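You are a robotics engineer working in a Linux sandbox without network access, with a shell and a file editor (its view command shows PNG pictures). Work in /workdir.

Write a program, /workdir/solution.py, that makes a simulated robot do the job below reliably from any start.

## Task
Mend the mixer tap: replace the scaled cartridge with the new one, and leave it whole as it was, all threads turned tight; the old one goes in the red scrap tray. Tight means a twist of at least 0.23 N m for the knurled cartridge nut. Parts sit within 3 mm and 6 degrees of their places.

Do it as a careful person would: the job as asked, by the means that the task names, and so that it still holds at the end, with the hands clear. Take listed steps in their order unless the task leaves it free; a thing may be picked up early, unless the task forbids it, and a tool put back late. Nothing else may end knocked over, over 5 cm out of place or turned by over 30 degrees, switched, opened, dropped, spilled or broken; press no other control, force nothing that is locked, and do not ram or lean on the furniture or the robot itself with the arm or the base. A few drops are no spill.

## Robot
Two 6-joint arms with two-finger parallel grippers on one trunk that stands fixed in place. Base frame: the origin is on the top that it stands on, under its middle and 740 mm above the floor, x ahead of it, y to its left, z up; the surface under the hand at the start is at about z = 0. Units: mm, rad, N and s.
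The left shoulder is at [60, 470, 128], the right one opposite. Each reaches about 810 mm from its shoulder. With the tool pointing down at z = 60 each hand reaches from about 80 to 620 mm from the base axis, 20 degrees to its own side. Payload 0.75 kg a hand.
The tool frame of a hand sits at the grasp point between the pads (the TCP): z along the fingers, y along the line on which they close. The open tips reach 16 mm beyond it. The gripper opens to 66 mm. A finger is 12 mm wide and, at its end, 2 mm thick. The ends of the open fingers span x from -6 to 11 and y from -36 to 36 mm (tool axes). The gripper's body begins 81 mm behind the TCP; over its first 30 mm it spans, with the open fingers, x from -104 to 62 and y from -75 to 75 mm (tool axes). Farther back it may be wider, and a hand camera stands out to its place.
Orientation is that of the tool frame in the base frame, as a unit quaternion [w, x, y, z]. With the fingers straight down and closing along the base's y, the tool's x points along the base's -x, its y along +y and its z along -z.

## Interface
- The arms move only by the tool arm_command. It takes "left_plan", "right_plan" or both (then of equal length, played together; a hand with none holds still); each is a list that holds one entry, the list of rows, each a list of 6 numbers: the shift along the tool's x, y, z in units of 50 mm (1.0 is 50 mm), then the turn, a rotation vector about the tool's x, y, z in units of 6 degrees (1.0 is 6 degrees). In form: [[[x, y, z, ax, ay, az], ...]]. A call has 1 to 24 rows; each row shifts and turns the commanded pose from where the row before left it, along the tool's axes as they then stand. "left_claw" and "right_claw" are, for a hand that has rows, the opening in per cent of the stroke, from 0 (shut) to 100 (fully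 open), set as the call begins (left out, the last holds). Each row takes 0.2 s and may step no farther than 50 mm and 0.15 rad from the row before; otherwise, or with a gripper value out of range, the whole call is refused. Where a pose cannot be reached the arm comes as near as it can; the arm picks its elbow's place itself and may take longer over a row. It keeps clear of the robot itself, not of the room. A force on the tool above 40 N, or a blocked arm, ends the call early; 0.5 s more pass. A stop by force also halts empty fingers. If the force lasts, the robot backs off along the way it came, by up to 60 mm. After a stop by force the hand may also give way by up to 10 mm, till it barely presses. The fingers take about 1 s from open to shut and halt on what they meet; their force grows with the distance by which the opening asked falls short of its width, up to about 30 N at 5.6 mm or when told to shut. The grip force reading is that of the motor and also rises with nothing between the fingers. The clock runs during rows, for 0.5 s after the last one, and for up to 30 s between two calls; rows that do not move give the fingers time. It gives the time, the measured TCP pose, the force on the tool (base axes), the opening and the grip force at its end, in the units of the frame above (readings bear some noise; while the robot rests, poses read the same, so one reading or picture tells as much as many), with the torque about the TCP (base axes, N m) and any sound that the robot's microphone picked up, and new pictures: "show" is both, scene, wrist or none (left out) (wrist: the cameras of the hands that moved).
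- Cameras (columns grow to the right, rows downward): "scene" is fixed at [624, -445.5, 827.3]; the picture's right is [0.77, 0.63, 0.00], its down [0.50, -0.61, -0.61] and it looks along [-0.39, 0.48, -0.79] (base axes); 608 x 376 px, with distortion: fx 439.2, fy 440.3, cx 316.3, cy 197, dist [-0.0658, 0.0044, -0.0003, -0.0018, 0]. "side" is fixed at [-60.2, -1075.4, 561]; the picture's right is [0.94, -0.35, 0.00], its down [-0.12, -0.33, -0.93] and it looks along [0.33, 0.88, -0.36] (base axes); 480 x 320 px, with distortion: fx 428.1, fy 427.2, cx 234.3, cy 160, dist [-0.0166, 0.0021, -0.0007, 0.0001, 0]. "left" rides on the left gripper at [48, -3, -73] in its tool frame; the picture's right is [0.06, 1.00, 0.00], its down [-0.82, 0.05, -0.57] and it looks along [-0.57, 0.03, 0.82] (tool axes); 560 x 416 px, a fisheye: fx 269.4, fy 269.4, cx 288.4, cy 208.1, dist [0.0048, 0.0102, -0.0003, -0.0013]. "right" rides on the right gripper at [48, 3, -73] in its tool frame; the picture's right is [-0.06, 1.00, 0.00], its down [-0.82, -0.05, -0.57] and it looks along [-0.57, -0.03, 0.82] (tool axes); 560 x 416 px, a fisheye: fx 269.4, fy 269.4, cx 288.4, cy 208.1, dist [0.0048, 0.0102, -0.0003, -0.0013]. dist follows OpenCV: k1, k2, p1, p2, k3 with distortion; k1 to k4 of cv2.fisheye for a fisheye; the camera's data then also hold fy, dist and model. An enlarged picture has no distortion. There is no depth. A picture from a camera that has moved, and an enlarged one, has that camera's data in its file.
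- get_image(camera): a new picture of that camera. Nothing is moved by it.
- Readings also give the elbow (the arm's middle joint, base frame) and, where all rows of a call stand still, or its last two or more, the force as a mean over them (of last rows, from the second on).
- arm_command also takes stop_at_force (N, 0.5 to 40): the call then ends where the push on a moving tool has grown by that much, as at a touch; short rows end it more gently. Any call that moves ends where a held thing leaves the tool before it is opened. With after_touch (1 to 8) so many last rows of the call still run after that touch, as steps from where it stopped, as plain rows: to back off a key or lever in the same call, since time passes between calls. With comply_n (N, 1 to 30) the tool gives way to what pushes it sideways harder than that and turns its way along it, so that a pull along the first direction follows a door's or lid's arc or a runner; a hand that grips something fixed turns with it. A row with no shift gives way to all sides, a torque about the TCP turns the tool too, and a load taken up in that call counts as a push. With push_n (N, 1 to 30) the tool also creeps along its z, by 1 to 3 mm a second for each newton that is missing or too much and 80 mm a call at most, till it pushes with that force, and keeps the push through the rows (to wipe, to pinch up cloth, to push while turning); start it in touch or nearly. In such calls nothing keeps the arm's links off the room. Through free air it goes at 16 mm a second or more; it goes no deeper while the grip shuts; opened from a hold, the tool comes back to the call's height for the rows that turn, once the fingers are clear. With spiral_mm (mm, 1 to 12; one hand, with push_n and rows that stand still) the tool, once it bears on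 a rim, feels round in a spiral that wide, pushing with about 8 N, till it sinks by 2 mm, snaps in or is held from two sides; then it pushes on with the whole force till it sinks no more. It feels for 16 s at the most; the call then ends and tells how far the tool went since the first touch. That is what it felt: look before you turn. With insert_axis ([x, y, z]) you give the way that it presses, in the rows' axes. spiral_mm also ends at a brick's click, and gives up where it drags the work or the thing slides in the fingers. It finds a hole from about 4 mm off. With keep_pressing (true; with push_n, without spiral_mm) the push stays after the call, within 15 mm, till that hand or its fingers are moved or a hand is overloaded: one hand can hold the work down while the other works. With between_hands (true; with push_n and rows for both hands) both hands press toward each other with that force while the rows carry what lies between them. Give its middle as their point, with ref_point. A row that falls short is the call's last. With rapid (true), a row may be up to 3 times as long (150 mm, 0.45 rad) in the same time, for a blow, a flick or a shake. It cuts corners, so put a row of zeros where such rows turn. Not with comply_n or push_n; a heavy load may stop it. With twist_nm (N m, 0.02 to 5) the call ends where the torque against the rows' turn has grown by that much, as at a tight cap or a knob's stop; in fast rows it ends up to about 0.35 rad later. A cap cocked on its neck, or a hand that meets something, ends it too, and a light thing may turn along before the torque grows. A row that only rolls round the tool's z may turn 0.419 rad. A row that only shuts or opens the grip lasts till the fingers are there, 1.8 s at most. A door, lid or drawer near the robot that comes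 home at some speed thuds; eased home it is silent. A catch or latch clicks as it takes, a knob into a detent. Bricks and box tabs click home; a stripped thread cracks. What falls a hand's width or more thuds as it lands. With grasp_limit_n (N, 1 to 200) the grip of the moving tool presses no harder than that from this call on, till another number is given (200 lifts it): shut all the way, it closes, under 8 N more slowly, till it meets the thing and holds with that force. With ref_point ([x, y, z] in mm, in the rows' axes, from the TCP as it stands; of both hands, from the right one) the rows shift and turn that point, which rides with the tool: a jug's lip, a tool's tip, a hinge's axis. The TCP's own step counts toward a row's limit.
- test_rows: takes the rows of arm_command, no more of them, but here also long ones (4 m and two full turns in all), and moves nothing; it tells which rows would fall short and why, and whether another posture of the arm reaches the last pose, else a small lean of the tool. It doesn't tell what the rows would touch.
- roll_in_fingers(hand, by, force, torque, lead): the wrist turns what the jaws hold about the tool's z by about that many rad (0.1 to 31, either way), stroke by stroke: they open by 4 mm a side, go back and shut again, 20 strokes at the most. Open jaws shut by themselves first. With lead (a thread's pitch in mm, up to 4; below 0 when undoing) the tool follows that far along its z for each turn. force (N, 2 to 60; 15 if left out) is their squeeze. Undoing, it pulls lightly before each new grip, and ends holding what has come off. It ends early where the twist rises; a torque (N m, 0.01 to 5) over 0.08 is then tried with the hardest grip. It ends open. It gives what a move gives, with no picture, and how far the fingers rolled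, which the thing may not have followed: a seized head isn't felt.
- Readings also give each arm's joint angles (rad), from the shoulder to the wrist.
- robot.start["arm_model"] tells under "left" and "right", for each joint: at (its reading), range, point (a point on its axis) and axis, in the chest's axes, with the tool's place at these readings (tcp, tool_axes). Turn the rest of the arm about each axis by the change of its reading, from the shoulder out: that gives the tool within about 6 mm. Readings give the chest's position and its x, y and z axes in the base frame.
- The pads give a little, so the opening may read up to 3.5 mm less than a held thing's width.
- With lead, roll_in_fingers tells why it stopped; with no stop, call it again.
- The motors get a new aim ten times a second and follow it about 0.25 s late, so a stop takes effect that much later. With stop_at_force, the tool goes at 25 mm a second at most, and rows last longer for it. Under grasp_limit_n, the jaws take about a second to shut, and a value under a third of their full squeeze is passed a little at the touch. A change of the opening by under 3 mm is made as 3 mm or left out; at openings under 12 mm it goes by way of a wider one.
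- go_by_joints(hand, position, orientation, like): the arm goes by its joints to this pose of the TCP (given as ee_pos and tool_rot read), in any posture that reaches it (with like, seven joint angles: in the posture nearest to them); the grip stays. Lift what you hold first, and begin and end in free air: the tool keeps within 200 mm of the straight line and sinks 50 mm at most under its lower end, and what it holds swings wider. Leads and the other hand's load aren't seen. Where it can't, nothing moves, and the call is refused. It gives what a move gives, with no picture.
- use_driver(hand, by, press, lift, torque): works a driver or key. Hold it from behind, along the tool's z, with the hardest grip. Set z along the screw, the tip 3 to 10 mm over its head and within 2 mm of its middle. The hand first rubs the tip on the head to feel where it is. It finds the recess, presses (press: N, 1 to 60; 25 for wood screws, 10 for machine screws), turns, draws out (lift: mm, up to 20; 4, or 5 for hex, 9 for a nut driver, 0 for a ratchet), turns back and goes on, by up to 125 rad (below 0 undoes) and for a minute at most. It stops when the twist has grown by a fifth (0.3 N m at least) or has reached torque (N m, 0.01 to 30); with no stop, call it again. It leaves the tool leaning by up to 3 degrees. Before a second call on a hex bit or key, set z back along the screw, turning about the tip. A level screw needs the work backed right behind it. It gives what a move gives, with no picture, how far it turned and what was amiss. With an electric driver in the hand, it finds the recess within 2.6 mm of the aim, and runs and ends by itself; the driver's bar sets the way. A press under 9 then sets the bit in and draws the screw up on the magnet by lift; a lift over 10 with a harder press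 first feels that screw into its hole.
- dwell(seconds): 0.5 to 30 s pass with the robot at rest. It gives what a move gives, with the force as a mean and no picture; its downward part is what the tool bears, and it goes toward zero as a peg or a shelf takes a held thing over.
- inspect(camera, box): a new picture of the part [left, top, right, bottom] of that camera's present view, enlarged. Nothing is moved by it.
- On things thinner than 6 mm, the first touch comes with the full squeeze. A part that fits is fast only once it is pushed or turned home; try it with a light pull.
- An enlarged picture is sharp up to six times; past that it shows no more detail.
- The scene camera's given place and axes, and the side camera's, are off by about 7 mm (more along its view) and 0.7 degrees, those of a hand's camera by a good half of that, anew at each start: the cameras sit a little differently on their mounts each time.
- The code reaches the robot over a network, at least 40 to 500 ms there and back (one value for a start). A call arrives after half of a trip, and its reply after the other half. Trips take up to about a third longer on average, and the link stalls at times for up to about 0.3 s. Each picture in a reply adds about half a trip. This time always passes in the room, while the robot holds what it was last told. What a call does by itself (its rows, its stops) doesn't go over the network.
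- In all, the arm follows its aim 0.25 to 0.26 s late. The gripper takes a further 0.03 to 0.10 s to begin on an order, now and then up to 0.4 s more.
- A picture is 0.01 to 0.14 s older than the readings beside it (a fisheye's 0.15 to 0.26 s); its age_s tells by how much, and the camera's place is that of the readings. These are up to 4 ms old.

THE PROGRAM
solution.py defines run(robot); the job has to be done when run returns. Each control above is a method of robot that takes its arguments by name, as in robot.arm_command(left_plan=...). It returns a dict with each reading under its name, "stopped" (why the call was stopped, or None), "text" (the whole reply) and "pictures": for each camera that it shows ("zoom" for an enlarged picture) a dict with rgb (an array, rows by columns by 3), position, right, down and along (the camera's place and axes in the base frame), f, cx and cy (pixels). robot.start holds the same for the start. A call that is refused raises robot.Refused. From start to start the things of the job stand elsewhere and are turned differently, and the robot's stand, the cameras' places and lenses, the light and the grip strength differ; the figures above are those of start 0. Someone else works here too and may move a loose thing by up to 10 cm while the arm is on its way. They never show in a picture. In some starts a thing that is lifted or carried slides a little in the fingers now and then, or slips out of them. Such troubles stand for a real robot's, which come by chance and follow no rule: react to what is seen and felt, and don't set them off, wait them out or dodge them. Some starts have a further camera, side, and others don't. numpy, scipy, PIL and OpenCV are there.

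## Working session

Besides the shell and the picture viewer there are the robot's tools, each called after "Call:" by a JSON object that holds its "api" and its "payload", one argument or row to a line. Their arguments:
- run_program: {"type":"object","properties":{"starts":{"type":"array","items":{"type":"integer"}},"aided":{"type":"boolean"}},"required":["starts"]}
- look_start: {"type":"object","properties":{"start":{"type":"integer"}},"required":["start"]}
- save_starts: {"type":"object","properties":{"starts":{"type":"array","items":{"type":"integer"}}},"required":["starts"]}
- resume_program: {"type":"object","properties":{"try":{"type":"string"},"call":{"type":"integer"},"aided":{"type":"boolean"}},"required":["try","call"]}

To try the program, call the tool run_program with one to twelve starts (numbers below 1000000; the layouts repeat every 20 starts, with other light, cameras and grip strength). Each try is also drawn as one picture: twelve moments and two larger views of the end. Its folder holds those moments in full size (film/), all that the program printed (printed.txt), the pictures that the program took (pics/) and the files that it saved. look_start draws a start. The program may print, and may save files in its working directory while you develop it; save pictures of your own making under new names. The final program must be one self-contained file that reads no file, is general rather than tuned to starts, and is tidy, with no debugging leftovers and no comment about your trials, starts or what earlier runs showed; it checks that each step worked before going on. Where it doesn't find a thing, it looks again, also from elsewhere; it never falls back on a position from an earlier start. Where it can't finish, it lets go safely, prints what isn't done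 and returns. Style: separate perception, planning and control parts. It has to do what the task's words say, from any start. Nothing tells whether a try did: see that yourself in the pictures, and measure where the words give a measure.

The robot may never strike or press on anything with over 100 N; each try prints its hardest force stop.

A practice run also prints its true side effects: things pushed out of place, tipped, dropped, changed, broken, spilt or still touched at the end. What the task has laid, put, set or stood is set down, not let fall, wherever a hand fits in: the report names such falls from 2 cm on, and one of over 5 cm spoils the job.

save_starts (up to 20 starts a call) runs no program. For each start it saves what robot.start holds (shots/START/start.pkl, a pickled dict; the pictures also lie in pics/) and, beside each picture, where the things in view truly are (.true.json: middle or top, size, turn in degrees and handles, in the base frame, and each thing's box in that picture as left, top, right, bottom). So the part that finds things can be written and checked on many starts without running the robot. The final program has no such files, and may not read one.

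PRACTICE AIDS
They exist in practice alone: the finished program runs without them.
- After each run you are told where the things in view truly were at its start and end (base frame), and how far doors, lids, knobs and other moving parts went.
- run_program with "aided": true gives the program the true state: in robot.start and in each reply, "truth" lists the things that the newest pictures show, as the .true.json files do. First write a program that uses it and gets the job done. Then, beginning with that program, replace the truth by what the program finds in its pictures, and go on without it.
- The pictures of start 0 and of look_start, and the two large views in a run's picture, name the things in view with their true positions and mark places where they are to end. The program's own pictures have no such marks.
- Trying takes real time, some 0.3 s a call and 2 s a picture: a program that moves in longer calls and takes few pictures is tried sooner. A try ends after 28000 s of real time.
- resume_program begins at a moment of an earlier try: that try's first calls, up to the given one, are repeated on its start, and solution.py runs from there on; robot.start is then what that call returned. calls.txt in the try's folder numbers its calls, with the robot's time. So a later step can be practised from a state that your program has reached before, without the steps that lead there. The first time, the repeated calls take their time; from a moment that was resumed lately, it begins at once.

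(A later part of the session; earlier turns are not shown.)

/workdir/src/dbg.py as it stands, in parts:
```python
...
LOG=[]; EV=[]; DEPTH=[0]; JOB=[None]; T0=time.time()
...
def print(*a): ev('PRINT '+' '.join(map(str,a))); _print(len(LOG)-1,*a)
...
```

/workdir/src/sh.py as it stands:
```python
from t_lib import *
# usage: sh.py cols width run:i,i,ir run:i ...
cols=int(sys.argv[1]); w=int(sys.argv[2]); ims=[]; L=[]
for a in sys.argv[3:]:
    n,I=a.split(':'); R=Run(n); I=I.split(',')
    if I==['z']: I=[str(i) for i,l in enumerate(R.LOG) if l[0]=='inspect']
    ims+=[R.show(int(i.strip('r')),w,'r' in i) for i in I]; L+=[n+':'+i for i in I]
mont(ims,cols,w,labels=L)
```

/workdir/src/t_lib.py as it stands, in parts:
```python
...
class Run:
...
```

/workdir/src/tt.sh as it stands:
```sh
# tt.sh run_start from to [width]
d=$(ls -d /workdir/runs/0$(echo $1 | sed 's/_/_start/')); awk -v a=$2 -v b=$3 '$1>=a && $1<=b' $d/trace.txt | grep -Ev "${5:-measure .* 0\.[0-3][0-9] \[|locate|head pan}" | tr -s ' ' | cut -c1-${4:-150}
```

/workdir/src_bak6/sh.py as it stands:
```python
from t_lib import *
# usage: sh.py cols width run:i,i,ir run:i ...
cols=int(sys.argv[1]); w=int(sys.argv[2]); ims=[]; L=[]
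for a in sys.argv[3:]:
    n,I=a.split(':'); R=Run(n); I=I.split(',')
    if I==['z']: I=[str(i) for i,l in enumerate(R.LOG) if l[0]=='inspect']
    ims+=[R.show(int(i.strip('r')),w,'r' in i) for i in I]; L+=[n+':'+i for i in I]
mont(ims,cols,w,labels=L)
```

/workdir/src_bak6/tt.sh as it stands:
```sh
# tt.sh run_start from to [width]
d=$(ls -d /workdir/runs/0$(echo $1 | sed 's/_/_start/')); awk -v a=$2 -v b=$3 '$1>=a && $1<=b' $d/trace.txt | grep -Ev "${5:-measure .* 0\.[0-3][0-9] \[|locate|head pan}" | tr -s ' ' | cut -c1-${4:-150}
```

```bash
cd /workdir/src; cat c_chain.py d_arm.py
```

```text
# ----------------------------------------------------------------------------------------------------------------------
# Planning
# ----------------------------------------------------------------------------------------------------------------------

class Chain:
    """The kinematics of one arm. offsets and rest stand for what the arm's readings are known to be off by.

    spin is 1 if the last joint's angle grows counterclockwise, as seen from behind the tool, and -1 otherwise.
    """

    MARGIN = np.array([0.1, 0.1, 0.35, 0.1, 0.1, 0.1])

    def __init__(self, start, side, base):
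        model = start["arm_model"][side]
        self.moving = [i for i, axis in enumerate(model["axis"]) if np.linalg.norm(axis) > 0.5]
        chest = base @ frame(np.transpose(start["chest axes"]), start["chest position"])
        self.zero = np.array(model["at"])[self.moving]
        self.low, self.high = np.array(model["range"])[self.moving].T + [self.MARGIN, -self.MARGIN]
        self.low[1] = -0.2  # an upper arm that leans farther back could meet the room
        self.points = carry(chest, model["point"])[self.moving]
        self.axes = unit(model["axis"])[self.moving] @ chest[:3, :3].T
        self.tool = chest @ frame(Rotation.from_matrix(np.transpose(model["tool_axes"])).as_matrix(), model["tcp"])
        self.spin = -np.sign(self.axes[5] @ self.tool[:3, 2])
        self.offsets, self.rest = np.zeros(6), np.zeros(6)

    def forward(self, joints):
        """The tool's pose and its Jacobian."""
        rotation, shift, axes, points = np.eye(3), np.zeros(3), [], []
        for axis, point, angle in zip(self.axes, self.points, joints + self.offsets - self.zero):
            axes.append(rotation @ axis)
            points.append(rotation @ point + shift)
            rotation = rotation @ turn(axis * angle)
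            shift = points[-1] - rotation @ point
        pose = nudged(frame(rotation, shift) @ self.tool, self.rest)
        return pose, np.vstack([np.cross(axes, pose[:3, 3] - points).T, np.transpose(axes)])

    def solve(self, goal, joints=None):
        """The joint angles that come closest to the goal, and by how much they miss it."""
        scale, joints = np.repeat([1.0, 200.0], 3), (self.zero if joints is None else joints).copy()
        pose = self.forward(joints)[0]
        bearings = [np.arctan2(*(end[:2, 3] - self.points[0, :2])[::-1]) for end in (goal, pose)]
        swing = wrapped(bearings[0] - bearings[1])
        joints[0] += swing * np.sign(self.axes[0, 2])
        joints[5] = wrapped(joints[5] + self.spin * (yaw_of(goal @ inverse(pose)) - swing))
        for _ in range(20):
            pose, jacobian = self.forward(joints)
            miss, jacobian = gap(goal, pose) * scale, jacobian * scale[:, None]
            for _ in range(2):
                step = np.linalg.solve(jacobian.T @ jacobian + 25 * np.eye(6), jacobian.T @ miss)
                jacobian = jacobian * np.where(step < 0, joints > self.low, joints < self.high)
            joints, last = np.clip(joints + step / max(1, np.abs(step).max() / 0.4), self.low, self.high), joints
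            if np.abs(joints - last).max() < 2e-4:
                break
        return joints, np.linalg.norm(miss)

    def strain(self, poses):
        """A cost for taking these poses one after the other: a stretched arm is less exact."""
        joints, cost = None, 0.0
        for pose in poses:
            joints, miss = self.solve(pose, joints)
            cost += 20 * miss + 30 * max(0, 0.85 - joints[2]) + 40 * max(0, abs(joints[5]) - 2.6) + 0.2 * abs(joints[5])
        return cost


# The tool's pose in a part's frame, and the part's width between the pads.
Grip = namedtuple("Grip", "pose width")

PADS = np.array([3.0, 0.0, 9.0])
LEANS, ALL_LEANS = np.radians([0, 7, 14, 21, 28]), np.radians(np.arange(-177, 180, 6))
HOVER, ROOM = 55.0, 15.0
GRIPPER = np.concatenate([grid(np.linspace(-104, 62, 9), np.linspace(-75, 75, 8), [-81, -111]),
                          grid(steps(22, 22) + 50, steps(22, 22), -62),
                          grid(steps(45, 45), steps(45, 45), [-140, -180, -220])])[:, :3]
JAW = np.concatenate([grid(np.linspace(x0, x1, 3), np.linspace(y0, y1, 3), z)[:, :3] for x0, x1, y0, y1, z in
                      [*np.linspace((-2, 10, 0, 3, 16), (-20, 19, 5, 25, -34), 5),
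                       (-24, 24, 6, 38, -45), (-27, 29, 7, 50, -55)]])


def hand_points(opening):
    """Points on the outside of a hand, in its tool frame."""
    jaw = JAW + [0, opening / 2, 0]
    return np.concatenate([GRIPPER, jaw, jaw * [1, -1, 1]])


def opening_for(width):
    return min(66.0, width + 25)


def grip_on(hold, heading, lean, pads=PADS):
    return Grip(hold.pose @ pointing_down((0, 0, 0), heading, lean) @ frame(position=-pads), hold.width)


def grips_on(part, pose):
    """The grips worth trying on the part at this pose."""
    holds, leans = (part.holds[:1], LEANS) if pose[2, 2] > 0.7 else (part.holds, ALL_LEANS)
    return [grip_on(hold, heading, lean) for hold in holds for lean in leans
            for heading in (hold.headings if abs(pose[2, 2]) > 0.7 else ENDWISE)]


def resting(part):
    """The part's pose for gripping: without a slight tilt, likely a fault of measuring, or a roll as it lies."""
    pose = part.placed
    if abs(pose[2, 2]) < 0.7 and part.sides > 1:
        return pose @ upright((0, 0, 0), np.arctan2(-pose[2, 1], -pose[2, 0]))
    return upright(pose[:3, 3], yaw_of(pose)) if tilt_of(pose) < 0.12 else pose


def lift_from(part, holder, scene):
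    """How far the part is raised from the holder, and how far over it a hand begins its approach."""
    return max(40.0, part.clear + 12 - part.seat) if holder is scene.tap else HOVER


def clearance(points, things):
    return min((thing.shape.distance(carry(inverse(thing.placed), points)).min() for thing in things), default=np.inf)


def stance_cost(scene, hand, part, holder, pose, grip):
    """A cost for having the hand at this grip with the part at the pose."""
    tool = pose @ grip.pose
    body = carry(tool, GRIPPER)
    if tool[2, 2] > 0 or body[:, 2].min() < BOARD_TOP + 6:
        return np.inf
    others = [thing for thing in scene.things
              if thing is not part and not (holder is scene.tap and scene.tap in (thing, thing.parent))]
    points, lift = carry(tool, hand_points(opening_for(grip.width))), lift_from(part, holder, scene)
    if clearance(points + lift * UP, others) < 6:
        return np.inf
    room = min(clearance(points + rise * UP, others) for rise in (0, lift / 3, 2 * lift / 3))
    crowding = 3 * max(0.0, ROOM - room) + 20 * max(0.0, 3 - room)
    floor = scene.floor(pose[:3, 3] * [1, 1, 0])
    lowness = max(0.0, BOARD_TOP + 20 - body[:, 2].min()) + 20 * max(0.0, floor - 1 - points[:, 2].min())
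    astride_edge = 50 * (len({scene.floor(tip) for tip in points[points[:, 2] < BOARD_TOP + 4]}) > 1)
    toward_leaflet = max(0.0, (body[:, 0] - 130 - 0.4 * body[:, 2]).max())
    return crowding + lowness + astride_edge + toward_leaflet + hand.chain.strain([raised(tool, lift), tool])


def plan_place(scene, hand, part, grip, places):
    """The cheapest of the places, each a holder and a pose in its frame, for this grip; with its cost."""
    costs = [stance_cost(scene, hand, part, holder, holder.placed @ pose, grip) for holder, pose in places]
    return min(zip(costs, places), key=lambda option: option[0], default=(np.inf, None))


def plan_grip(scene, hands, part, pose, places, limit=200.0):
    """The hand and the grip with which the part is best taken from the pose to one of the places, if there is one."""
    options = []
    for hand, grip in itertools.product(hands, grips_on(part, pose)):
        tool = pose @ grip.pose
        cost = 12 * (np.pi - tilt_of(tool)) + hand.parked + stance_cost(scene, hand, part, part.parent, pose, grip)
        for failed in part.failed_grips:
            cost += 40 * max(0, 1 - np.linalg.norm(gap(tool, failed) / np.repeat([30, 0.6], 3)))
        options.append((cost, hand, grip))
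    best = (limit, None)
    for cost, hand, grip in sorted(options, key=lambda option: option[0]):
        if cost < best[0]:
            best = min(best, (cost + plan_place(scene, hand, part, grip, places)[0], (hand, grip)), key=lambda b: b[0])
    return best[1]


def plan_spots(scene, hands, part, stances, room=65):
    """Free places on the board for the part in these stances, one for each hand that has a good one in easy reach."""
    others, options = [thing for thing in scene.things if thing is not part], []
    spots = grid(steps(100, 20), steps(300, 20), BOARD_TOP)[:, :3]
    from_tap = np.linalg.norm(spots[:, :2] - scene.tap.pose[:2, 3], axis=1)
    costs = 0.02 * np.abs(spots[:, 1]) + (90 + room - from_tap).clip(0)
    for i, spot in enumerate(spots):
        points = part.footprint + spot
        beyond = np.maximum(np.abs(points[:, 0] + 15) - 110, np.abs(points[:, 1]) - 305).max()
        costs[i] += 2 * max(0, beyond) + 0.02 * max(0, room - clearance(points + 17 * UP, others)) ** 2
    for hand in hands:
        reach = np.linalg.norm(spots[:, :2] - hand.chain.points[0, :2], axis=1)
        total = costs + 0.3 * (np.abs(reach - 370) - 110).clip(0)
        options.append((total.min(), spots[total.argmin()]))
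    best = min(cost for cost, _ in options)
    return [(scene.board, upright(spot) @ stance) for cost, spot in options if cost < best + 20 for stance in stances]


def turned(stances, yaws=AROUND):
    return [upright((0, 0, 0), yaw) @ stance for stance in stances for yaw in yaws]


def plan_stand_up(scene, hands, part, limit):
    """The places to take a fallen part to next: upright if the cost limit allows, else in a stance on the way there."""
    def spots(stances):
        return [place for hand in hands for place in plan_spots(scene, [hand], part, turned(stances), 110)]

    def feasible(pose, places, limit):
        return plan_grip(scene, hands, part, pose, places, limit) is not None

    places, pose = spots(part.righted), resting(part)
    if feasible(pose, places, limit):
        return places
    inverted = pose[2, 2] < -0.7
    stances = part.inverted if inverted and part is scene.lever else part.lying
    easy = [(holder, between) for holder, between in spots(stances) if feasible(between, places, limit - 25)]
    if not inverted or part is scene.lever:
        return easy
    places = [(holder, lying @ upright((0, 0, 0), roll)) for holder, lying in easy for roll in AROUND[:6]]
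    if feasible(pose, places, limit):
        return places
    return [(holder, between) for holder, between in spots(part.inverted)
            if not easy or min(np.hypot(*gap(between, lying)[:2]) for _, lying in easy) < part.height]


def plan_view(hand, point, height=200):
    """A pose within easy reach from which the hand's camera has a free view of the point on the table."""
    shoulder = hand.chain.points[0, :2]
    way = point[:2] - shoulder
    reach = np.clip(np.linalg.norm(way), 330, 520)
    lean = np.arctan2(np.linalg.norm(way) - reach, height).clip(-0.4, 0.6)
    return pointing_down([*(shoulder + reach * unit(way)), height], np.arctan2(way[1], way[0]), lean)


def plan_path(scene, hand, goal):
    """Joint angles, a short step apart, that take the hand to the goal over the things in its way."""
    start, (end, miss) = hand.joints, hand.chain.solve(goal)
    if miss > 8:
        raise Trouble(f"the {hand.name} cannot reach its goal")
    points, others = hand.outline(), [thing for thing in scene.things if thing is not hand.load]

    def room(path):
        swept = np.concatenate([carry(hand.chain.forward(joints)[0], points) for joints in path])
        return min(clearance(swept, others), swept[:, 2].min() - BOARD_TOP)

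    least, options = min(4, room([start]) - 1), []
    needed = max(least, min(ROOM, room([start]) - 1, room([end]) - 1))
    for height in (0, max(hand.pose[2, 3], goal[2, 3]), 160, 190, 215, 240):
        lifted = [hand.chain.solve(raised(pose, max(0, height - pose[2, 3])), joints)[0]
                  for pose, joints in ((hand.pose, start), (goal, end))]
        corners, path = [start, *lifted, end], []
        for a, b in zip(corners, corners[1:]):
            length = np.abs(b - a) @ [450, 450, 350, 180, 180, 0]
            count = int(np.ceil(max(length / 25, np.abs(b - a).sum() / 0.11) - 0.05))
            path += list(np.linspace(a, b, count + 1)[1:])
        options.append((room(path + [end]), path))
        if options[-1][0] >= needed:
            return path
    best, path = max(options, key=lambda option: option[0])
    if best < least:
        raise Trouble(f"the {hand.name} has no free way to its goal")
    return path


# ----------------------------------------------------------------------------------------------------------------------
# Control: the hands
# ----------------------------------------------------------------------------------------------------------------------

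class Hand(Thing):
    """One arm with its gripper and camera. Its pose is the true one: the readings, corrected by what the camera saw."""

    PLAY = np.array([1.2, 11.0, 3.0, 2.0, 2.5, 1.2]) * 1e-3
    STIFFNESS = np.array([100, 240, 170, 50, 150, 12]) * 1e3

    def __init__(self, robot, side, base, reply):
        super().__init__(side + " hand", Shape())
        self.robot, self.side, self.base = robot, side, base
        self.nominal, self.chain = Chain(robot.start, side, base), Chain(robot.start, side, base)
        self.normal, self.evidence = np.diag(np.r_[np.full(6, 0.03), np.full(3, 15)] ** -2), np.zeros(9)
        self.slack, self.load, self.parked, self.heard = np.zeros(6), None, False, ""
        self.read(reply)
        self.lens = View(reply["pictures"][side])
        self.camera = Thing("camera", Shape(), base @ self.lens.pose)
        self.camera.attach(self)

    def call(self, control, **arguments):
        try:
            return getattr(self.robot, control)(**arguments)
        except self.robot.Refused as refusal:
            raise Trouble(f"a call was refused: {refusal}")

    def read(self, reply):
        w, x, y, z = reply[self.side + "_tool_rot"]
        tool = self.base @ frame(Rotation.from_quat([x, y, z, w]).as_matrix(), reply[self.side + "_ee_pos"])
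        joints = np.array(reply[self.side + "_joint angles"])[self.chain.moving]
        pose, jacobian = self.nominal.forward(joints)
        self.joints = joints + np.linalg.solve(jacobian, gap(tool, pose))
        self.pose = self.chain.forward(self.joints)[0]
        self.opening, self.wrist = reply[self.side + "_opening"], self.chain.spin * self.joints[5]
        self.push, self.twist = reply[self.side + "_contact_force"][2], reply[self.side + "_wrist_torque"][2]
        self.heard += str(reply.get("heard") or "")

    def learn(self, fully):
        """Takes the present pose, as a picture gave it, for right. A full view also tells of the joints' offsets."""
        if fully:
            pose, jacobian = self.nominal.forward(self.joints)
            weights = np.repeat([1.0, 250.0], 3)
            slope = np.c_[jacobian, np.eye(6, 3)] * weights[:, None]
            self.normal += slope.T @ slope
            self.evidence += slope.T @ (gap(self.pose, pose) * weights)
            self.chain.offsets = np.linalg.solve(self.normal, self.evidence)[:6]
        self.chain.rest = np.zeros(6)
        self.chain.rest = gap(self.pose, self.chain.forward(self.joints)[0])

    def over(self, point, height, lean=0.0):
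        """The pose at this height over the point, heading away from the shoulder."""
        return pointing_down([*point[:2], height], np.arctan2(*(point - self.chain.points[0])[1::-1]), lean)

    def outline(self):
        """Points on the outside of the hand and round what it holds."""
        points = hand_points(self.opening)
        if self.load:
            corners = [self.load.footprint + height * UP for height in (0, self.load.height)]
            points = np.concatenate([points, carry(self.load.pose, np.concatenate(corners))])
        return points

    def view(self, picture):
        view = View(picture)
        for outline in finger_outlines(self.opening):
            view.cover(carry(inverse(self.camera.pose), loop(outline, 3)[None, :, 0]), 0.012)
        return view

    def settle(self):
        """Pictures are older than the readings, so the arm has to stand for a moment before one is taken."""
        self.read(self.call("dwell", seconds=0.6))

    def wide_view(self):
        return self.view(self.call("get_image", camera=self.side)["pictures"][self.side])

    def close_view(self, point, radius):
        seen_at = carry(inverse(self.camera.placed), point)
        half = min(130, self.lens.focal[0] * radius / np.linalg.norm(seen_at))
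        middle = np.clip(self.lens.project(seen_at), half, self.lens.size - half)
        box = [int(value) for value in np.r_[middle - half, middle + half]]
        return self.view(self.call("inspect", camera=self.side, box=box)["pictures"]["zoom"])

    def run(self, rows, opening=None, **options):
        """Runs rows given in mm and rad; gives the reason if the call was stopped."""
        rows = (np.array(rows) / np.repeat([50, np.radians(6)], 3)).tolist()
        if opening is not None:
            options[self.side + "_claw"] = float(100 * opening / 66)
        reply = self.call("arm_command", **{self.side + "_plan": [rows]}, **options)
        self.read(reply)
        if reply["stopped"] or "push_n" in options:
            self.slack[:] = 0
        if self.load and self.opening < self.load.width - 4:
            raise Trouble(f"the {self.load.name} slipped out of the fingers")
        return reply["stopped"]

    def set_fingers(self, opening):
        self.run(np.zeros((2, 6)), opening)

    def roll(self, angle, pace, **options):
        """Turns the last joint alone, counterclockwise as seen from above; gives the reason if it was stopped."""
        count = int(np.ceil(abs(angle) / pace))
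        rows = grid(about_z=np.full(count, -angle / max(count, 1)))
        for first in range(0, count, 24):
            stopped = self.run(rows[first:first + 24], **options)
            if stopped:
                return stopped

    def _slack_after(self, travel, slack):
        """Friction leaves each joint behind its aim, by the slack, on the side from which it came."""
        ahead = np.sign(travel) * np.maximum(self.PLAY, np.sign(travel) * slack)
        return np.where(np.abs(travel) > 3e-4, ahead, slack)

    def _aim_at(self, aims, opening=None, **options):
        """Leads the joints' aims through these angles; tells if it was stopped."""
        poses = [self.nominal.forward(aim)[0] for aim in [self.joints + self.slack, *aims]]
        moves = [inverse(before) @ after for before, after in zip(poses, poses[1:])]
        stopped = self.run([np.r_[move[:3, 3], turn_of(move[:3, :3])] for move in moves], opening, **options)
        if not stopped:
            self.slack = aims[-1] - self.joints
        return stopped

    def bear(self, force):
        """Sets the joints' aims off from where they stand, so that the hand bears straight up with this force."""
        torques = force * self.chain.forward(self.joints)[1][2]
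        last = self.joints + self.slack
        aim = self.joints + torques / self.STIFFNESS + np.tanh(torques / 500) * self.PLAY
        return self._aim_at(np.linspace(last, aim, 3 + int(np.abs(aim - last).sum() / 0.04))[1:])

    def tug(self, by):
        """One brisk pull straight up; the inertia of what the load is stuck on keeps that in its place."""
        lift = self.chain.forward(self.joints)[1][2]
        give = lift / self.STIFFNESS
        self._aim_at([self.joints + self.slack + by * give / (lift @ give)], rapid=True)

    def follow(self, path, opening=None):
        """Moves through these joint angles, taking up the slack of joints that turn back; tells if it was stopped."""
        for first in range(0, len(path), 24):
            start = joints = self.joints
            slack, aims = self.slack, []
            for goal in path[first:first + 24]:
                slack, joints = self._slack_after(goal - joints, slack), goal
                aims.append(joints + slack)
            stopped = self._aim_at(aims, opening)
            if stopped:
                return stopped
            moved = np.abs(self.joints - start) > 1.5e-3
            self.slack = np.where(moved, np.sign(slack) * self.PLAY, self.slack).clip(-2 * self.PLAY, 2 * self.PLAY)

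    def trim(self, change, point):
        """The joints' travel for a small change at the point, and the rise that it gives.

        A joint that has to turn back lands less surely, and is left alone if the others can do its work.
        """
        tolerance = np.array([0.3, 0.3, 1.5, 0.015, 0.015, 0.015])
        jacobian = self.chain.forward(self.joints)[1]
        jacobian[:3] += np.cross(jacobian[3:].T, point - self.pose[:3, 3]).T
        slope, wanted, options = jacobian / tolerance[:, None], change / tolerance, []
        for used in itertools.product((0, 1), repeat=6):
            part = slope * used
            travel = np.linalg.solve(part.T @ part + 100 * np.eye(6), part.T @ wanted)
            doubt = 0.12 * self.PLAY * used + 0.25 * np.abs(self._slack_after(travel, self.slack) - self.slack)
            options.append((np.sum((part @ travel - wanted) ** 2) + np.sum((slope * doubt) ** 2), tuple(travel)))
        travel = np.array(min(options)[1])
        return travel, jacobian[2] @ travel

    def creep(self, goal, pace, tolerance=np.inf, force=13.0):
        """Brings the hand, or what it holds, up or down to the goal, keeping it in line; tells whether it got there.

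        It gives up, and eases off, when the hand stays behind its aim against this force.
        """
        thing, owed, spare = self.load or self, 0.0, 3
        way = np.sign(goal[2, 3] - thing.placed[2, 3])
        while owed < 2 or (-way * self.push < force and owed < 2.5 * force):
            change, height = gap(goal, thing.placed), thing.placed[2, 3]
            if change[2] * way < 1.5:
                spare, overshot = spare - 1, change[2] * way < -2.5 - tolerance
                if spare < 0 or np.hypot(*change[:2]) < tolerance and not overshot:
                    return True
                way = -way if overshot else way
            change[2] = way * np.clip(change[2] * way, 0, pace)
            travel, rise = self.trim(change, thing.placed[:3, 3])
            if self.follow(np.linspace(self.joints, self.joints + travel, 3 + int(np.abs(travel).sum() / 0.08))[1:]):
                return False
            asked, gained = max(rise * way, 0.5), max((thing.placed[2, 3] - height) * way, 0)
            owed = 0.0 if gained > 0.6 * asked and -way * self.push < 10 else max(0.0, owed + asked - gained)
        self.run(np.tile(np.r_[-way * owed / 4 * self.pose[2, :3], 0, 0, 0], (4, 1)))
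        self.slack[:] = 0
        return False

    def press(self, force, **options):
        """Pushes straight down with this force."""
        return self.run(np.zeros((8, 6)), push_n=force, insert_axis=(-self.pose[2, :3]).tolist(), **options)
```

```bash
cd /workdir/src; sh tt.sh 52_122 290 381 170 "locate|head pan"; cat t_lib.py
```

```text
292 creep [ 58.7 201.5 33.5] True: 1.1/18/0.4 0.9/12/0.3 0.7/7/0.6 0.3/1/0.5
293 set_fingers(0) -> 40.1 at [ 58.9 201.6 34.2]
296 creep [ 58.9 201.1 63.5] True: 0.2/-55/0.0 3.4/-29/1.4 3.3/-2/0.5 0.5/1/0.7
298 travel(left hand,[ 0.4 0.7 196.7]) miss [-2.1 1. 0.7 -0.5 0.2 -0.2] q [ 1. 0.57 0.88 0.02 1.32 -0.08]
301 measure nut 0.87 [ 3. -2.1 171.6] y0 t0.7 d[-0.1 0.1 -0.1 0. -0.2 -0. ] inhand [3.2 0.1 9.6]
301 insert(left hand,[ 0. 0. 108.])
306 creep [ 0.3 -0.6 130. ] True: 3.1/42/0.8 1.0/38/1.1 0.7/28/1.4 1.2/15/2.1 0.4/12/1.8 0.8/1/2.0
308 measure nut 0.95 [ -0.3 -0.1 130.9] y0 t2.2 d[ 0. 0. -0.1 0.1 0.2 -0. ] inhand [3.2 0.2 9.5]
314 creep [ 0.3 -0.6 123. ] True: 0.7/8/2.3 0.7/6/2.2 0.7/3/1.9 0.6/-2/2.2 1.0/-2/2.1 1.1/-2/2.1 0.4/-2/2.1
318 creep [ 0.3 -0.6 113.5] True: 0.4/7/2.1 0.3/5/2.1 1.3/3/2.1 0.7/2/2.1 0.5/-0/2.4
319 set_fingers(64.4) -> 64.1 at [ 0.4 -0.9 137.3]
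322 creep [ 0.4 -0.9 155.3] True: 0.0/-18/0.0 1.7/-13/0.4 0.2/-3/0.0 0.6/1/0.0
324 creep [ 0.6 -1.5 201.7] True: 0.0/-45/0.0 3.3/-9/0.3 1.3/6/0.8
326 measure nut 0.92 [ 0.3 -0.5 112.6] y0 t0.2 d[-0.1 -0.4 -0.5 -2.2 -0.2 0. ]
326 tighten()
330 travel(right hand,[ 0.3 -0.6 200. ],66) miss [ 0.2 -0.7 0. 0.3 0.2 -0.1] q [ 0.97 0.6 0.79 -0.02 1.59 -0.06]
333 measure nut 0.67 [ -0.5 -1.2 114.6] y-0 t0.0 d[-0.7 -1. 1.6 0. 0. 0. ]
334 travel(right hand,[ 0.3 -0.2 160. ]) miss [-0.9 -0.6 -0.4 0.1 -0. -0.2] q [ 0.97 0.83 0.49 -0.03 1.85 -0.05]
334 grip_nut(right hand,2.7,0.5)
335 roll(2.65,0.4) q6 -2.695 Tz -0.01 at [ 1.1 0.4 157.5]
338 measure nut 0.85 [ 0.3 0. 112.9] y-0 t0.0 d[-0.2 -0. -0.1 0. 0. 0. ]
343 creep [ -0.1 -0.2 137.4] True: 1.2/20/0.7 0.5/18/1.0 0.2/14/1.7 0.6/9/2.1 1.2/-3/2.4 0.1/1/0.3
344 set_fingers(0) -> 39.2 at [ -1. -0.9 140.3]
346 roll(-5.4,0.12) q6 2.708 Tz 0.00 at [ -2.4 -0.2 142.1]
346 roll(0,0.03) q6 2.708 Tz 0.00 at [ -2.4 -0.2 142.1]
346 grip_nut(right hand,2.7,0.5)
347 set_fingers(54) -> 54.4 at [ -2.3 0.1 141.1]
348 roll(5.41,0.4) q6 -2.689 Tz -0.02 at [ -3. -1. 143.5]
351 measure nut 0.31 [ 1.1 -0.8 111.6] y-0 t0.0 d[0. 0. 0. 0. 0. 0.]
351 PRINT Trouble: the nut is not to be seen on the tap
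351 recover()
352 set_fingers(66) -> 66.1 at [ -1.6 -1.5 143.2]
355 creep [ -1.6 -1.5 173.2] True: 0.0/-30/0.0 0.6/-14/0.4 0.7/-4/1.1 1.2/-1/1.0
355 tighten()
357 travel(right hand,[ 1.1 -0.8 200. ],66) miss [ 0.2 -0.7 0.1 -0.3 -0.1 0. ] q [ 0.97 0.58 0.83 -0.02 1.56 -0.05]
360 measure nut 0.32 [ 0.6 -0.3 111.6] y-0 t0.0 d[0. 0. 0. 0. 0. 0.]
360 PRINT Trouble: the nut is not to be seen on the tap
360 recover()
361 set_fingers(66) -> 66.1 at [ 0.3 -0.6 200.9]
361 tighten()
362 travel(right hand,[ 0.6 -0.3 200. ],66) miss [-0. 1. -1.8 0.1 0.1 -0. ] q [ 0.97 0.59 0.81 -0.02 1.58 -0.05]
365 measure nut 0.29 [ 0.5 -0.2 111.6] y-0 t0.0 d[0. 0. 0. 0. 0. 0.]
365 PRINT Trouble: the nut is not to be seen on the tap
365 recover()
366 set_fingers(66) -> 66.1 at [ 0.8 -0.9 201.5]
366 tighten()
367 travel(right hand,[ 0.5 -0.2 200. ],66) miss [ 0.3 -0.4 -1.1 -0.3 -0. 0.2] q [ 0.97 0.59 0.81 -0.01 1.57 -0.05]
370 measure nut 0.27 [ 0.6 -0.5 111.6] y-0 t0.0 d[0. 0. 0. 0. 0. 0.]
370 PRINT Trouble: the nut is not to be seen on the tap
370 recover()
371 set_fingers(66) -> 66.1 at [ -0.1 0.3 200.3]
371 tighten()
372 travel(right hand,[ 0.6 -0.5 200. ],66) miss [-0.4 -0.4 -0. -0.2 -0. 0. ] q [ 0.96 0.59 0.81 -0.02 1.57 -0.05]
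375 measure nut 0.29 [ 0.6 -0.4 111.6] y-0 t0.0 d[0. 0. 0. 0. 0. 0.]
375 PRINT Trouble: the nut is not to be seen on the tap
375 recover()
376 set_fingers(66) -> 66.1 at [ 1.2 -0.5 199.5]
376 tighten()
377 travel(right hand,[ 0.6 -0.4 200. ],66) miss [-1.3 0.8 0.6 0. 0.1 0. ] q [ 0.96 0.59 0.81 -0.02 1.57 -0.05]
380 measure nut 0.32 [ 0.6 -0.3 111.6] y-0 t0.0 d[0. 0. 0. 0. 0. 0.]
380 PRINT Trouble: the nut is not to be seen on the tap
380 PRINT Giving up: too many tries. Not done: tightening the nut, putting the cover on, putting the lever on, pressing the lever home
380 recover()
381 set_fingers(66) -> 66.1 at [ 1.5 -1.1 200.3]
import sys,pickle,json,time,glob; sys.path.insert(0,'../dev')
exec(''.join(open('/workdir/src/'+f).read() for f in('a_geo.py','b_see.py','b_shapes.py','b_scene.py','c_chain.py','d_arm.py','e_job.py')))
from mont import mont
np.set_printoptions(precision=2,suppress=True,linewidth=200)
def overlay(pic,camera,targets,things,scale=1,gamma=.8,view=None):
    v=view or View(pic); im=cv2.resize(np.clip(255*(pic['rgb']/255)**gamma,0,255).astype(np.uint8),None,fx=scale,fy=scale,interpolation=cv2.INTER_CUBIC)
    for t in targets:
        for e,_ in visible_edges(t,camera,things):
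            uv=v.project(carry(inverse(camera.placed)@t.placed,e[:,0]))
            for u in uv[v.shows(uv)]: cv2.circle(im,tuple(np.round(((u+.5)*scale-.5)*8).astype(int).tolist()),9,(0,255,0),-1,cv2.LINE_AA,3)
    return im
def start(s):
    S=pickle.load(open(f'../shots/{s}/start.pkl','rb')); T={}
    for c in S['pictures']:
        for t in json.load(open(f'../shots/{s}/pics/000_{c}.true.json'))['things']: T[t['name']]=t
    return S,T
def rpose(r,h): w,x,y,z=r[h+'_tool_rot']; return frame(Rotation.from_quat([x,y,z,w]).as_matrix(),r[h+'_ee_pos'])
class Run:
    def __init__(s,name):
        a,b=(name.split('_')+['*'])[:2]; s.dir=sorted(glob.glob(f'/workdir/runs/{int(a):03d}_start{b}'))[0]
        s.LOG,s.EV=pickle.load(open(s.dir+'/log.pkl','rb'))
    def pic(s,i):
        c,p=list(s.LOG[i][2]['pictures'].items())[0]; return s.LOG[i][1].get('camera',c),dict(p,rgb=cv2.imdecode(p['rgb'],1))
    def state(s,i,after=True):
        """scene + camera as known after (or before) the work on picture i"""
        if after:
            j=i
            while j+1<len(s.LOG) and s.LOG[j+1][0]=='inspect' and s.LOG[j][0]=='get_image': j+=1
            E=[e for e in s.EV if e[0]==j and e[1].strip().startswith(('measure','locate'))]; S=E[-1][2] if E else s.LOG[i][3]
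        else: S=s.LOG[i][3]
        sc=Scene(); N={t.name:t for t in vars(sc).values() if isinstance(t,Thing)}; cams={}
        for h in('left','right'):
            H=N[h+' hand']=Thing(h+' hand',Shape(),S[h+' hand'][0]); H.opening=S[h+' hand'][2]; cams[h]=Thing('camera',Shape(),S[h+' hand'][1],H)
        sc.things=[N[n] for n in S if not n.endswith('hand')]
        for t in sc.things: t.pose,t.parent=S[t.name][0],N.get(S[t.name][1])
        sc.N=N
        return sc,cams[s.LOG[i][1]['camera']]
    def view(s,i,cam):
        v=View(s.pic(i)[1])
        for o in finger_outlines(cam.parent.opening): v.cover(carry(inverse(cam.pose),loop(o,3)[None,:,0]),0.012)
        return v
    def show(s,i,w=600,raw=False):
        sc,cam=s.state(i); p=s.pic(i)[1]
        return overlay(p,cam,[] if raw else sc.things,sc.things,w/p['rgb'].shape[1],view=s.view(i,cam))
    def truth(s,i):
        return {t['name']:t for t in s.LOG[i][2].get('truth',[])}
def job_at(R,i):
    """a Job with the scene and the hands as they were before call i"""
    class Rb: Refused=RuntimeError
    rb=Rb(); st=dict(R.LOG[0][2]); st['pictures']={c:dict(p,rgb=cv2.imdecode(p['rgb'],1)) for c,p in st['pictures'].items()}; rb.start=st
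    S=R.LOG[i][3]; r=next(l[2] for l in R.LOG[i-1::-1] if 'left_ee_pos' in l[2]); J=Job(rb); sc=J.scene
    o=next(l for l in open(R.dir+'/trace.txt') if 'locate' in l); base=None
    ee=np.array(st['left_ee_pos'])+st['right_ee_pos']; S0=next(l[3] for l in R.LOG if l[3] and 'left hand' in l[3]); d=(ee-S0['left hand'][0][:3,3]-S0['right hand'][0][:3,3])/2
    base=inverse(upright([220+50*round((d[0]-220)/50),-20+50*round((d[1]+20)/50),0]))
    N={t.name:t for t in vars(sc).values() if isinstance(t,Thing)}
    for h in('left','right'):
        H=N[h+' hand']=Hand(rb,h,base,st); H.read(r); H.pose=S[h+' hand'][0]; H.learn(False); H.camera.pose=S[h+' hand'][1]; J.hands.append(H)
    sc.things=[N[n] for n in S if not n.endswith('hand')]
    for t in sc.things: t.pose,t.parent=S[t.name][0],N.get(S[t.name][1])
    return J
```

```bash
cd /workdir/src; python3 - <<'E'
from t_lib import *
R=Run('52_122')
for i in range(324,362):
    l=R.LOG[i]; print(i,l[0],{k:(v if not k.endswith('plan') else len(v[0])) for k,v in l[1].items()}, l[2].get('heard'), l[2].get('stopped'))
E
python3 sh.py 3 520 52_122:326,338,351,351r,360,360r; cat b_scene.py
```

```text
324 arm_command {'left_plan': 3} None None
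325 dwell {'seconds': 0.6} None None
326 inspect {'camera': 'left', 'box': [166, 0, 426, 260]} None None
327 arm_command {'left_plan': 24} None None
328 arm_command {'left_plan': 19} None None
329 arm_command {'right_plan': 24, 'right_claw': 100.0} None None
330 arm_command {'right_plan': 13, 'right_claw': 100.0} None None
331 dwell {'seconds': 0.6} None None
332 get_image {'camera': 'right'} None None
333 inspect {'camera': 'right', 'box': [162, 0, 417, 254]} None None
334 arm_command {'right_plan': 10} None None
335 arm_command {'right_plan': 7} None None
336 dwell {'seconds': 0.6} None None
337 get_image {'camera': 'right'} None None
338 inspect {'camera': 'right', 'box': [162, 39, 422, 299]} None None
339 arm_command {'right_plan': 2} None None
340 arm_command {'right_plan': 2} None None
341 arm_command {'right_plan': 2} None None
342 arm_command {'right_plan': 5} None None
343 arm_command {'right_plan': 3} None None
344 arm_command {'right_plan': 2, 'right_claw': 0.0} None None
345 arm_command {'right_plan': 24, 'twist_nm': 0.15} None None
346 arm_command {'right_plan': 22, 'twist_nm': 0.15} None None
347 arm_command {'right_plan': 2, 'right_claw': 81.81818181818181} None None
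348 arm_command {'right_plan': 14} None None
349 dwell {'seconds': 0.6} None None
350 get_image {'camera': 'right'} None None
351 inspect {'camera': 'right', 'box': [163, 44, 423, 304]} None None
352 arm_command {'right_plan': 2, 'right_claw': 100.0} None None
353 arm_command {'right_plan': 2} None None
354 arm_command {'right_plan': 2} None None
355 arm_command {'right_plan': 2} None None
356 arm_command {'right_plan': 24, 'right_claw': 100.0} None None
357 arm_command {'right_plan': 6, 'right_claw': 100.0} None None
358 dwell {'seconds': 0.6} None None
359 get_image {'camera': 'right'} None None
360 inspect {'camera': 'right', 'box': [161, 0, 414, 252]} None None
361 arm_command {'right_plan': 2, 'right_claw': 100.0} None None


ROUND, FOUND = 360, 0.5
AROUND, SQUARE, ENDWISE = (np.arange(count) * 2 * np.pi / count for count in (12, 4, 2))

# A place where the pads may hold a part: its pose in the part's frame, the width there, and the hand's headings.
Hold = namedtuple("Hold", "pose width headings")


class Part(Thing):
    """A loose part of the tap.

    seat, entry and clear are the heights of its foot where it sits on the tap, where its close fit begins and where it
    is free of the tap. It may be mounted in any of the turns. It is laid once a hand has set it down, as against let it
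    fall. Of its holds only the first serves while it stands on its foot; width is that of the last one used.
    lying and inverted are the stances in which it may land, righted those in which to let it go so that it stands.
    """

    def __init__(self, name, shape, seat, entry, clear, sides, turns, holds):
        super().__init__(name, shape, sides=sides)
        self.seat, self.entry, self.clear, self.rest, self.turns = seat, entry, clear, seat, turns
        self.holds, self.width, self.laid, self.failed_grips = holds, holds[0].width, False, []
        self.radius, self.height = shape.cylinders[0][0], max(solid[-1] for solid in [*shape.cylinders, *shape.boxes])
        points = grid(steps(84, 12), steps(24, 12), 17)[:, :3]
        self.footprint = points[shape.distance(points) < 5] * [1, 1, 0]
        self.lying = [frame(turn([0, np.pi / 2, 0]), [-self.height / 2, 0, self.radius])]
        self.inverted = [frame(turn([np.pi, 0, 0]), self.height * UP)] if self.height < 2 * self.radius else []
        self.righted = [np.eye(4)]

    @property
    def stances(self):
        return [np.eye(4)] + self.lying + self.inverted

    @property
    def stands(self):
        return tilt_of(self.placed) < 0.7

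    def sits(self):
        """Tells whether the part, as measured on the tap, is in its place. A short edge tells less surely of a turn."""
        yaw = 0 if self.sides == ROUND else abs(wrapped(yaw_of(self.pose), 2 * np.pi / self.sides))
        off, askew = self.pose[:3, 3] - self.rest * UP, max(yaw / np.sqrt(self.sides), tilt_of(self.pose))
        return np.hypot(*off[:2]) < 2.5 and off[2] < 2.5 and askew < np.radians(4.5)


class Scene:
    """What is known of the things on the board. A thing is found when the share FOUND of its edges is met."""

    def __init__(self):
        self.board, self.tap, self.tray = Thing("board", BOARD), Thing("tap", TAP), Thing("scrap tray", TRAY, sides=2)
        hub = Hold(upright(13.5 * UP), 39, np.r_[steps(0.5, 0.25), steps(0.5, 0.25) + np.pi])
        handle_edges = Hold(upright([-66, 0, 12.5]), 17.5, ENDWISE)
        handle_faces = Hold(frame(turn([np.pi / 2, 0, 0]), [-36, 0, 18.5]), 7.5, ENDWISE)
        stem = Hold(upright(50 * UP), 7, SQUARE)
        self.lever = Part("lever", LEVER, 145, 159, 159, 1, [0], [hub, handle_edges, handle_faces])
        self.cover = Part("cover", COVER, 107, 134, 159, ROUND, [0], [Hold(upright(21 * UP), 47, AROUND)])
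        self.nut = Part("nut", NUT, 108, 120, 159, ROUND, AROUND, [Hold(upright(15.5 * UP), 39.4, AROUND)])
        self.old = Part("old cartridge", OLD_CARTRIDGE, 101, 117, 117, 4, SQUARE, [stem])
        self.new = Part("new cartridge", NEW_CARTRIDGE, 101, 117, 117, 4, SQUARE, [stem])
        self.nut.rest = 113
        self.lever.lying = [self.lever.lying[0] @ upright((0, 0, 0), roll) for roll in (-1.72, 1.72)]
        self.lever.righted = [frame(turn(tilt), 20 * np.sin(np.linalg.norm(tilt)) * UP)
                              for tilt in ([0, 0.96, 0], [0.7, 0, 0], [-0.7, 0, 0])]
        self.things = [self.board, self.tap, self.lever, self.cover, self.nut, self.old]
        for part in self.things[2:]:
            part.parent, part.pose = self.tap, upright(part.seat * UP)

    @property
    def landmarks(self):
        return [self.board, self.tap] + [thing for thing in self.things if thing.parent is self.tap]

    def in_tray(self, point):
        return self.tray in self.things and (np.abs(carry(inverse(self.tray.pose), point)[:2]) < (42, 55)).all()

    def over_tap(self, thing):
        return thing.placed[2, 3] > 60 and np.hypot(*gap(thing.placed, self.tap.pose)[:2]) < 30

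    def floor(self, point):
        """The height of what a thing at this point would rest on."""
        if point[2] > BLOCK_TOP:
            return BLOCK_TOP
        on_board = -150 < point[0] < 130 and abs(point[1]) < 330
        return BOARD_TOP * on_board + TRAY_FLOOR * self.in_tray(point)

    def has_room(self, thing, pose):
        """Tells whether the thing could rest at the pose: not inside the tap, and not in the air beside it."""
        way = self.tap.shape.distance(carry(inverse(self.tap.pose) @ pose, thing.shape.middle[None]))[0]
        return 6 < way and (way < 35 or carry(pose, thing.shape.middle)[2] < BLOCK_TOP)

    def forget(self, thing):
        """Strikes a thing that is no longer where it was from the list of known things."""
        thing.attach(None)
        self.things = [other for other in self.things if other is not thing]

    def locate(self, camera, views, doubt=3.0):
        """Corrects the pose of the camera's hand, which is off by about doubt mm, by the edges of board and tap."""
        spreads = {camera.parent: np.repeat([doubt, doubt / 200], 3)}
        if views[0].fisheye:
            fit(camera, views[:1], [self.board], self.things, spreads, np.geomspace(0.012 * min(doubt, 5), 0.008, 4))
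            spreads[self.tap] = np.array([2, 2, 0, 0, 0, 0.03])
        return fit(camera, views, self.landmarks, self.things, spreads, [0.025, 0.014, 0.008, 0.004])

    def locate_anew(self, camera, view):
        """The same for a hand whose pose is only roughly known."""
        turns = grid(about_x=steps(0.2, 0.02), about_y=steps(0.2, 0.02), about_z=steps(0.15, 0.03))
        search(camera, view, self.board, self.things, camera.parent, turns, 0.022)
        self.locate(camera, [view], 15)
        return self.locate(camera, [view])

    def follow_tap(self, camera, view):
        """Looks for a tap that has been shifted, first near by and then farther off; tells whether it was found."""
        before, mm = self.tap.pose, 1 / np.linalg.norm(self.tap.pose[:3, 3] + 60 * UP - camera.placed[:3, 3])
        for span, swing in ((20, 0.3), (110, 0.7)):
            turned = [nudged(before, change) for change in grid(about_z=steps(swing, 0.1))]
            self.tap.pose = self.sweep(camera, view, self.tap, turned, span, mm)[0]
            if self.measure(camera, [view], self.tap, [2, 2, 0, 0, 0, 0.05]) >= FOUND + 0.1:
                return True
            self.tap.pose = before
        return False

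    def sweep(self, camera, view, thing, poses, span, mm):
        """Shifts each pose by up to span to where the thing's edges stand out most; gives them, the best first."""
        tries, pitch = [], max(2, span / 36)
        for thing.pose in poses:
            shifts = grid(steps(span, pitch), steps(span, pitch))
            tries.append((search(camera, view, thing, self.things, thing, shifts, 0.75 * pitch * mm), thing.pose))
        return [pose for _, pose in sorted(tries, key=lambda entry: -entry[0])]

    def measure(self, camera, views, thing, spread):
        """Fits the thing to the pictures, within about this spread, if it is there; gives the share of edges met."""
        erect = abs(thing.pose[2, 2]) > 0.8
        hand, spread = camera.parent, np.minimum(spread, [np.inf] * 5 + [1.25 / thing.sides if erect else 0.1])
        before, mm = (hand.pose, thing.pose), 1 / np.linalg.norm(thing.placed[:3, 3] - camera.placed[:3, 3])
        shifts = grid(*(steps(2.5 * doubt, 1) for doubt in spread[:3]))
        search(camera, views[-1], thing, self.things, thing, shifts, 0.8 * mm, 140)
        if spread[5] > 0.2:
            fit(camera, views, [thing], self.things, {thing: spread * [1, 1, 1, 1, 1, 0]}, np.array([2, 1]) * mm)
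        search(camera, views[-1], thing, self.things, thing, grid(about_z=steps(2.5 * spread[5], 0.02)), 0.6 * mm, 400)
        if not erect and thing.sides == 4 and thing.parent is None:
            rolls = np.outer(steps(np.pi / 4, 0.1), np.r_[0, 0, 0, thing.pose[:3, 2]])
            search(camera, views[-1], thing, self.things, thing, rolls, 0.6 * mm, 400)
        targets = list(dict.fromkeys([thing] + self.landmarks))
        spreads = {hand: np.repeat([1, 0.004], 3), thing: spread}
        share, count = fit(camera, views, targets, self.things, spreads, np.array([2.5, 1.5, 1, 0.6, 0.5]) * mm)[thing]
        share *= min(1, count / 40)
        if share < FOUND:
            hand.pose, thing.pose = before
        return share

    def best_of(self, camera, views, thing, poses, spread, least=FOUND):
        """Measures the thing starting from each of the poses and keeps the best result; tells whether it was found."""
        hand, tries = camera.parent, [(least, camera.parent.pose, thing.pose)]
        for thing.pose in poses:
            hand.pose = tries[0][1]
            tries.append((self.measure(camera, views, thing, spread), hand.pose, thing.pose))
        share, hand.pose, thing.pose = max(tries, key=lambda entry: entry[0])
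        return share > least

    def likely_places(self, camera, view, thing):
        """The places on and round the board where the picture shows something like the thing, the likeliest first."""
        xs, ys = steps(240, 3), steps(420, 3)
        points = grid(xs, ys, 25)[:, :3]
        pixels, eye = view.project(carry(inverse(camera.placed), points)), camera.placed[:3, 3]
        free = view.shows(pixels) & (np.linalg.norm(points - eye, axis=1) < 480)
        for other in self.things:
            inward = inverse(other.placed)
            free &= ~other.shape.hides(carry(inward, points), carry(inward, eye), 5)
        ground = eye + (points - eye) * (eye[2] - BOARD_TOP) / (eye[2] - 25)
        beyond = np.maximum(np.abs(ground[:, 0] + 10) - 140, np.abs(ground[:, 1]) - 330)
        regions = [(beyond < -8, 1.0), ((beyond > 8) & (ground[:, 0] < 140), 0.3)]
        if self.tray in self.things:
            off_tray = (np.abs(carry(inverse(self.tray.pose), points)[:, :2]) - (42, 55)).max(1)
            regions = [(region & (off_tray > 12), weight) for region, weight in regions] + [(off_tray < -4, 0.5)]
        colours, oddness = view.sample(pixels).reshape(len(xs), len(ys), 3), 0
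        for region, weight in regions:
            mask = np.float32(region & free).reshape(len(xs), len(ys), 1)
            usual = cv2.blur(colours * mask, (45, 45)) / (cv2.blur(mask, (45, 45))[..., None] + 1e-6)
            oddness = oddness + weight * mask[..., 0] * thing.shape.tint(colours, usual).clip(0)
        aside = np.linalg.norm(carry(inverse(camera.parent.pose), points)[:, :2], axis=1)
        oddness, places = cv2.GaussianBlur(oddness, (0, 0), 3).ravel() / (1 + (aside / 150) ** 2), []
        while len(places) < 3 and oddness.max() > 1.5:
            places.append(points[oddness.argmax()])
            oddness[np.linalg.norm(points - places[-1], axis=1) < 50] = 0
        ledge = carry(self.tap.pose, [0, np.copysign(42, eye[1] - self.tap.pose[1, 3]), BLOCK_TOP + 16])
        return places + [ledge] * bool(thing.pose[2, 3] > BLOCK_TOP - 5 and np.linalg.norm(ledge - eye) < 300)

    def recognise(self, camera, view, thing, place):
        """Tells whether the thing is near the place, and if so takes note of how it stands or lies."""
        before, mm = thing.pose, 1 / np.linalg.norm(place - camera.placed[:3, 3])
        foot, poses = np.r_[place[:2], self.floor(place)], []
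        for other in self.things:
            known = [rectangle(*box[:4], height) for box in other.shape.boxes[:2] for height in box[4:]]
            for edge in known * (other is self.tap) + [edge for edge, _ in visible_edges(other, camera, self.things)]:
                view.cover(carry(inverse(camera.placed) @ other.placed, edge), 5 * mm)
        self.things = self.things + [thing]
        for stance in thing.stances if isinstance(thing, Part) else [np.eye(4)]:
            stance = nudged(stance, np.r_[-carry(stance, thing.shape.middle)[:2], 0, 0, 0, 0])
            yaws = steps(np.pi / (thing.sides if abs(stance[2, 2]) > 0.8 else 1), 0.1)
            poses += self.sweep(camera, view, thing, [upright(foot, yaw) @ stance for yaw in yaws], 44, mm)[:3]
        poses = [pose for pose in poses if self.has_room(thing, pose)]
        if self.best_of(camera, [view], thing, poses, [2, 2, 0, 0, 0, 2], FOUND + 0.1):
            return True
        self.forget(thing)
        thing.pose = before
        return False
```

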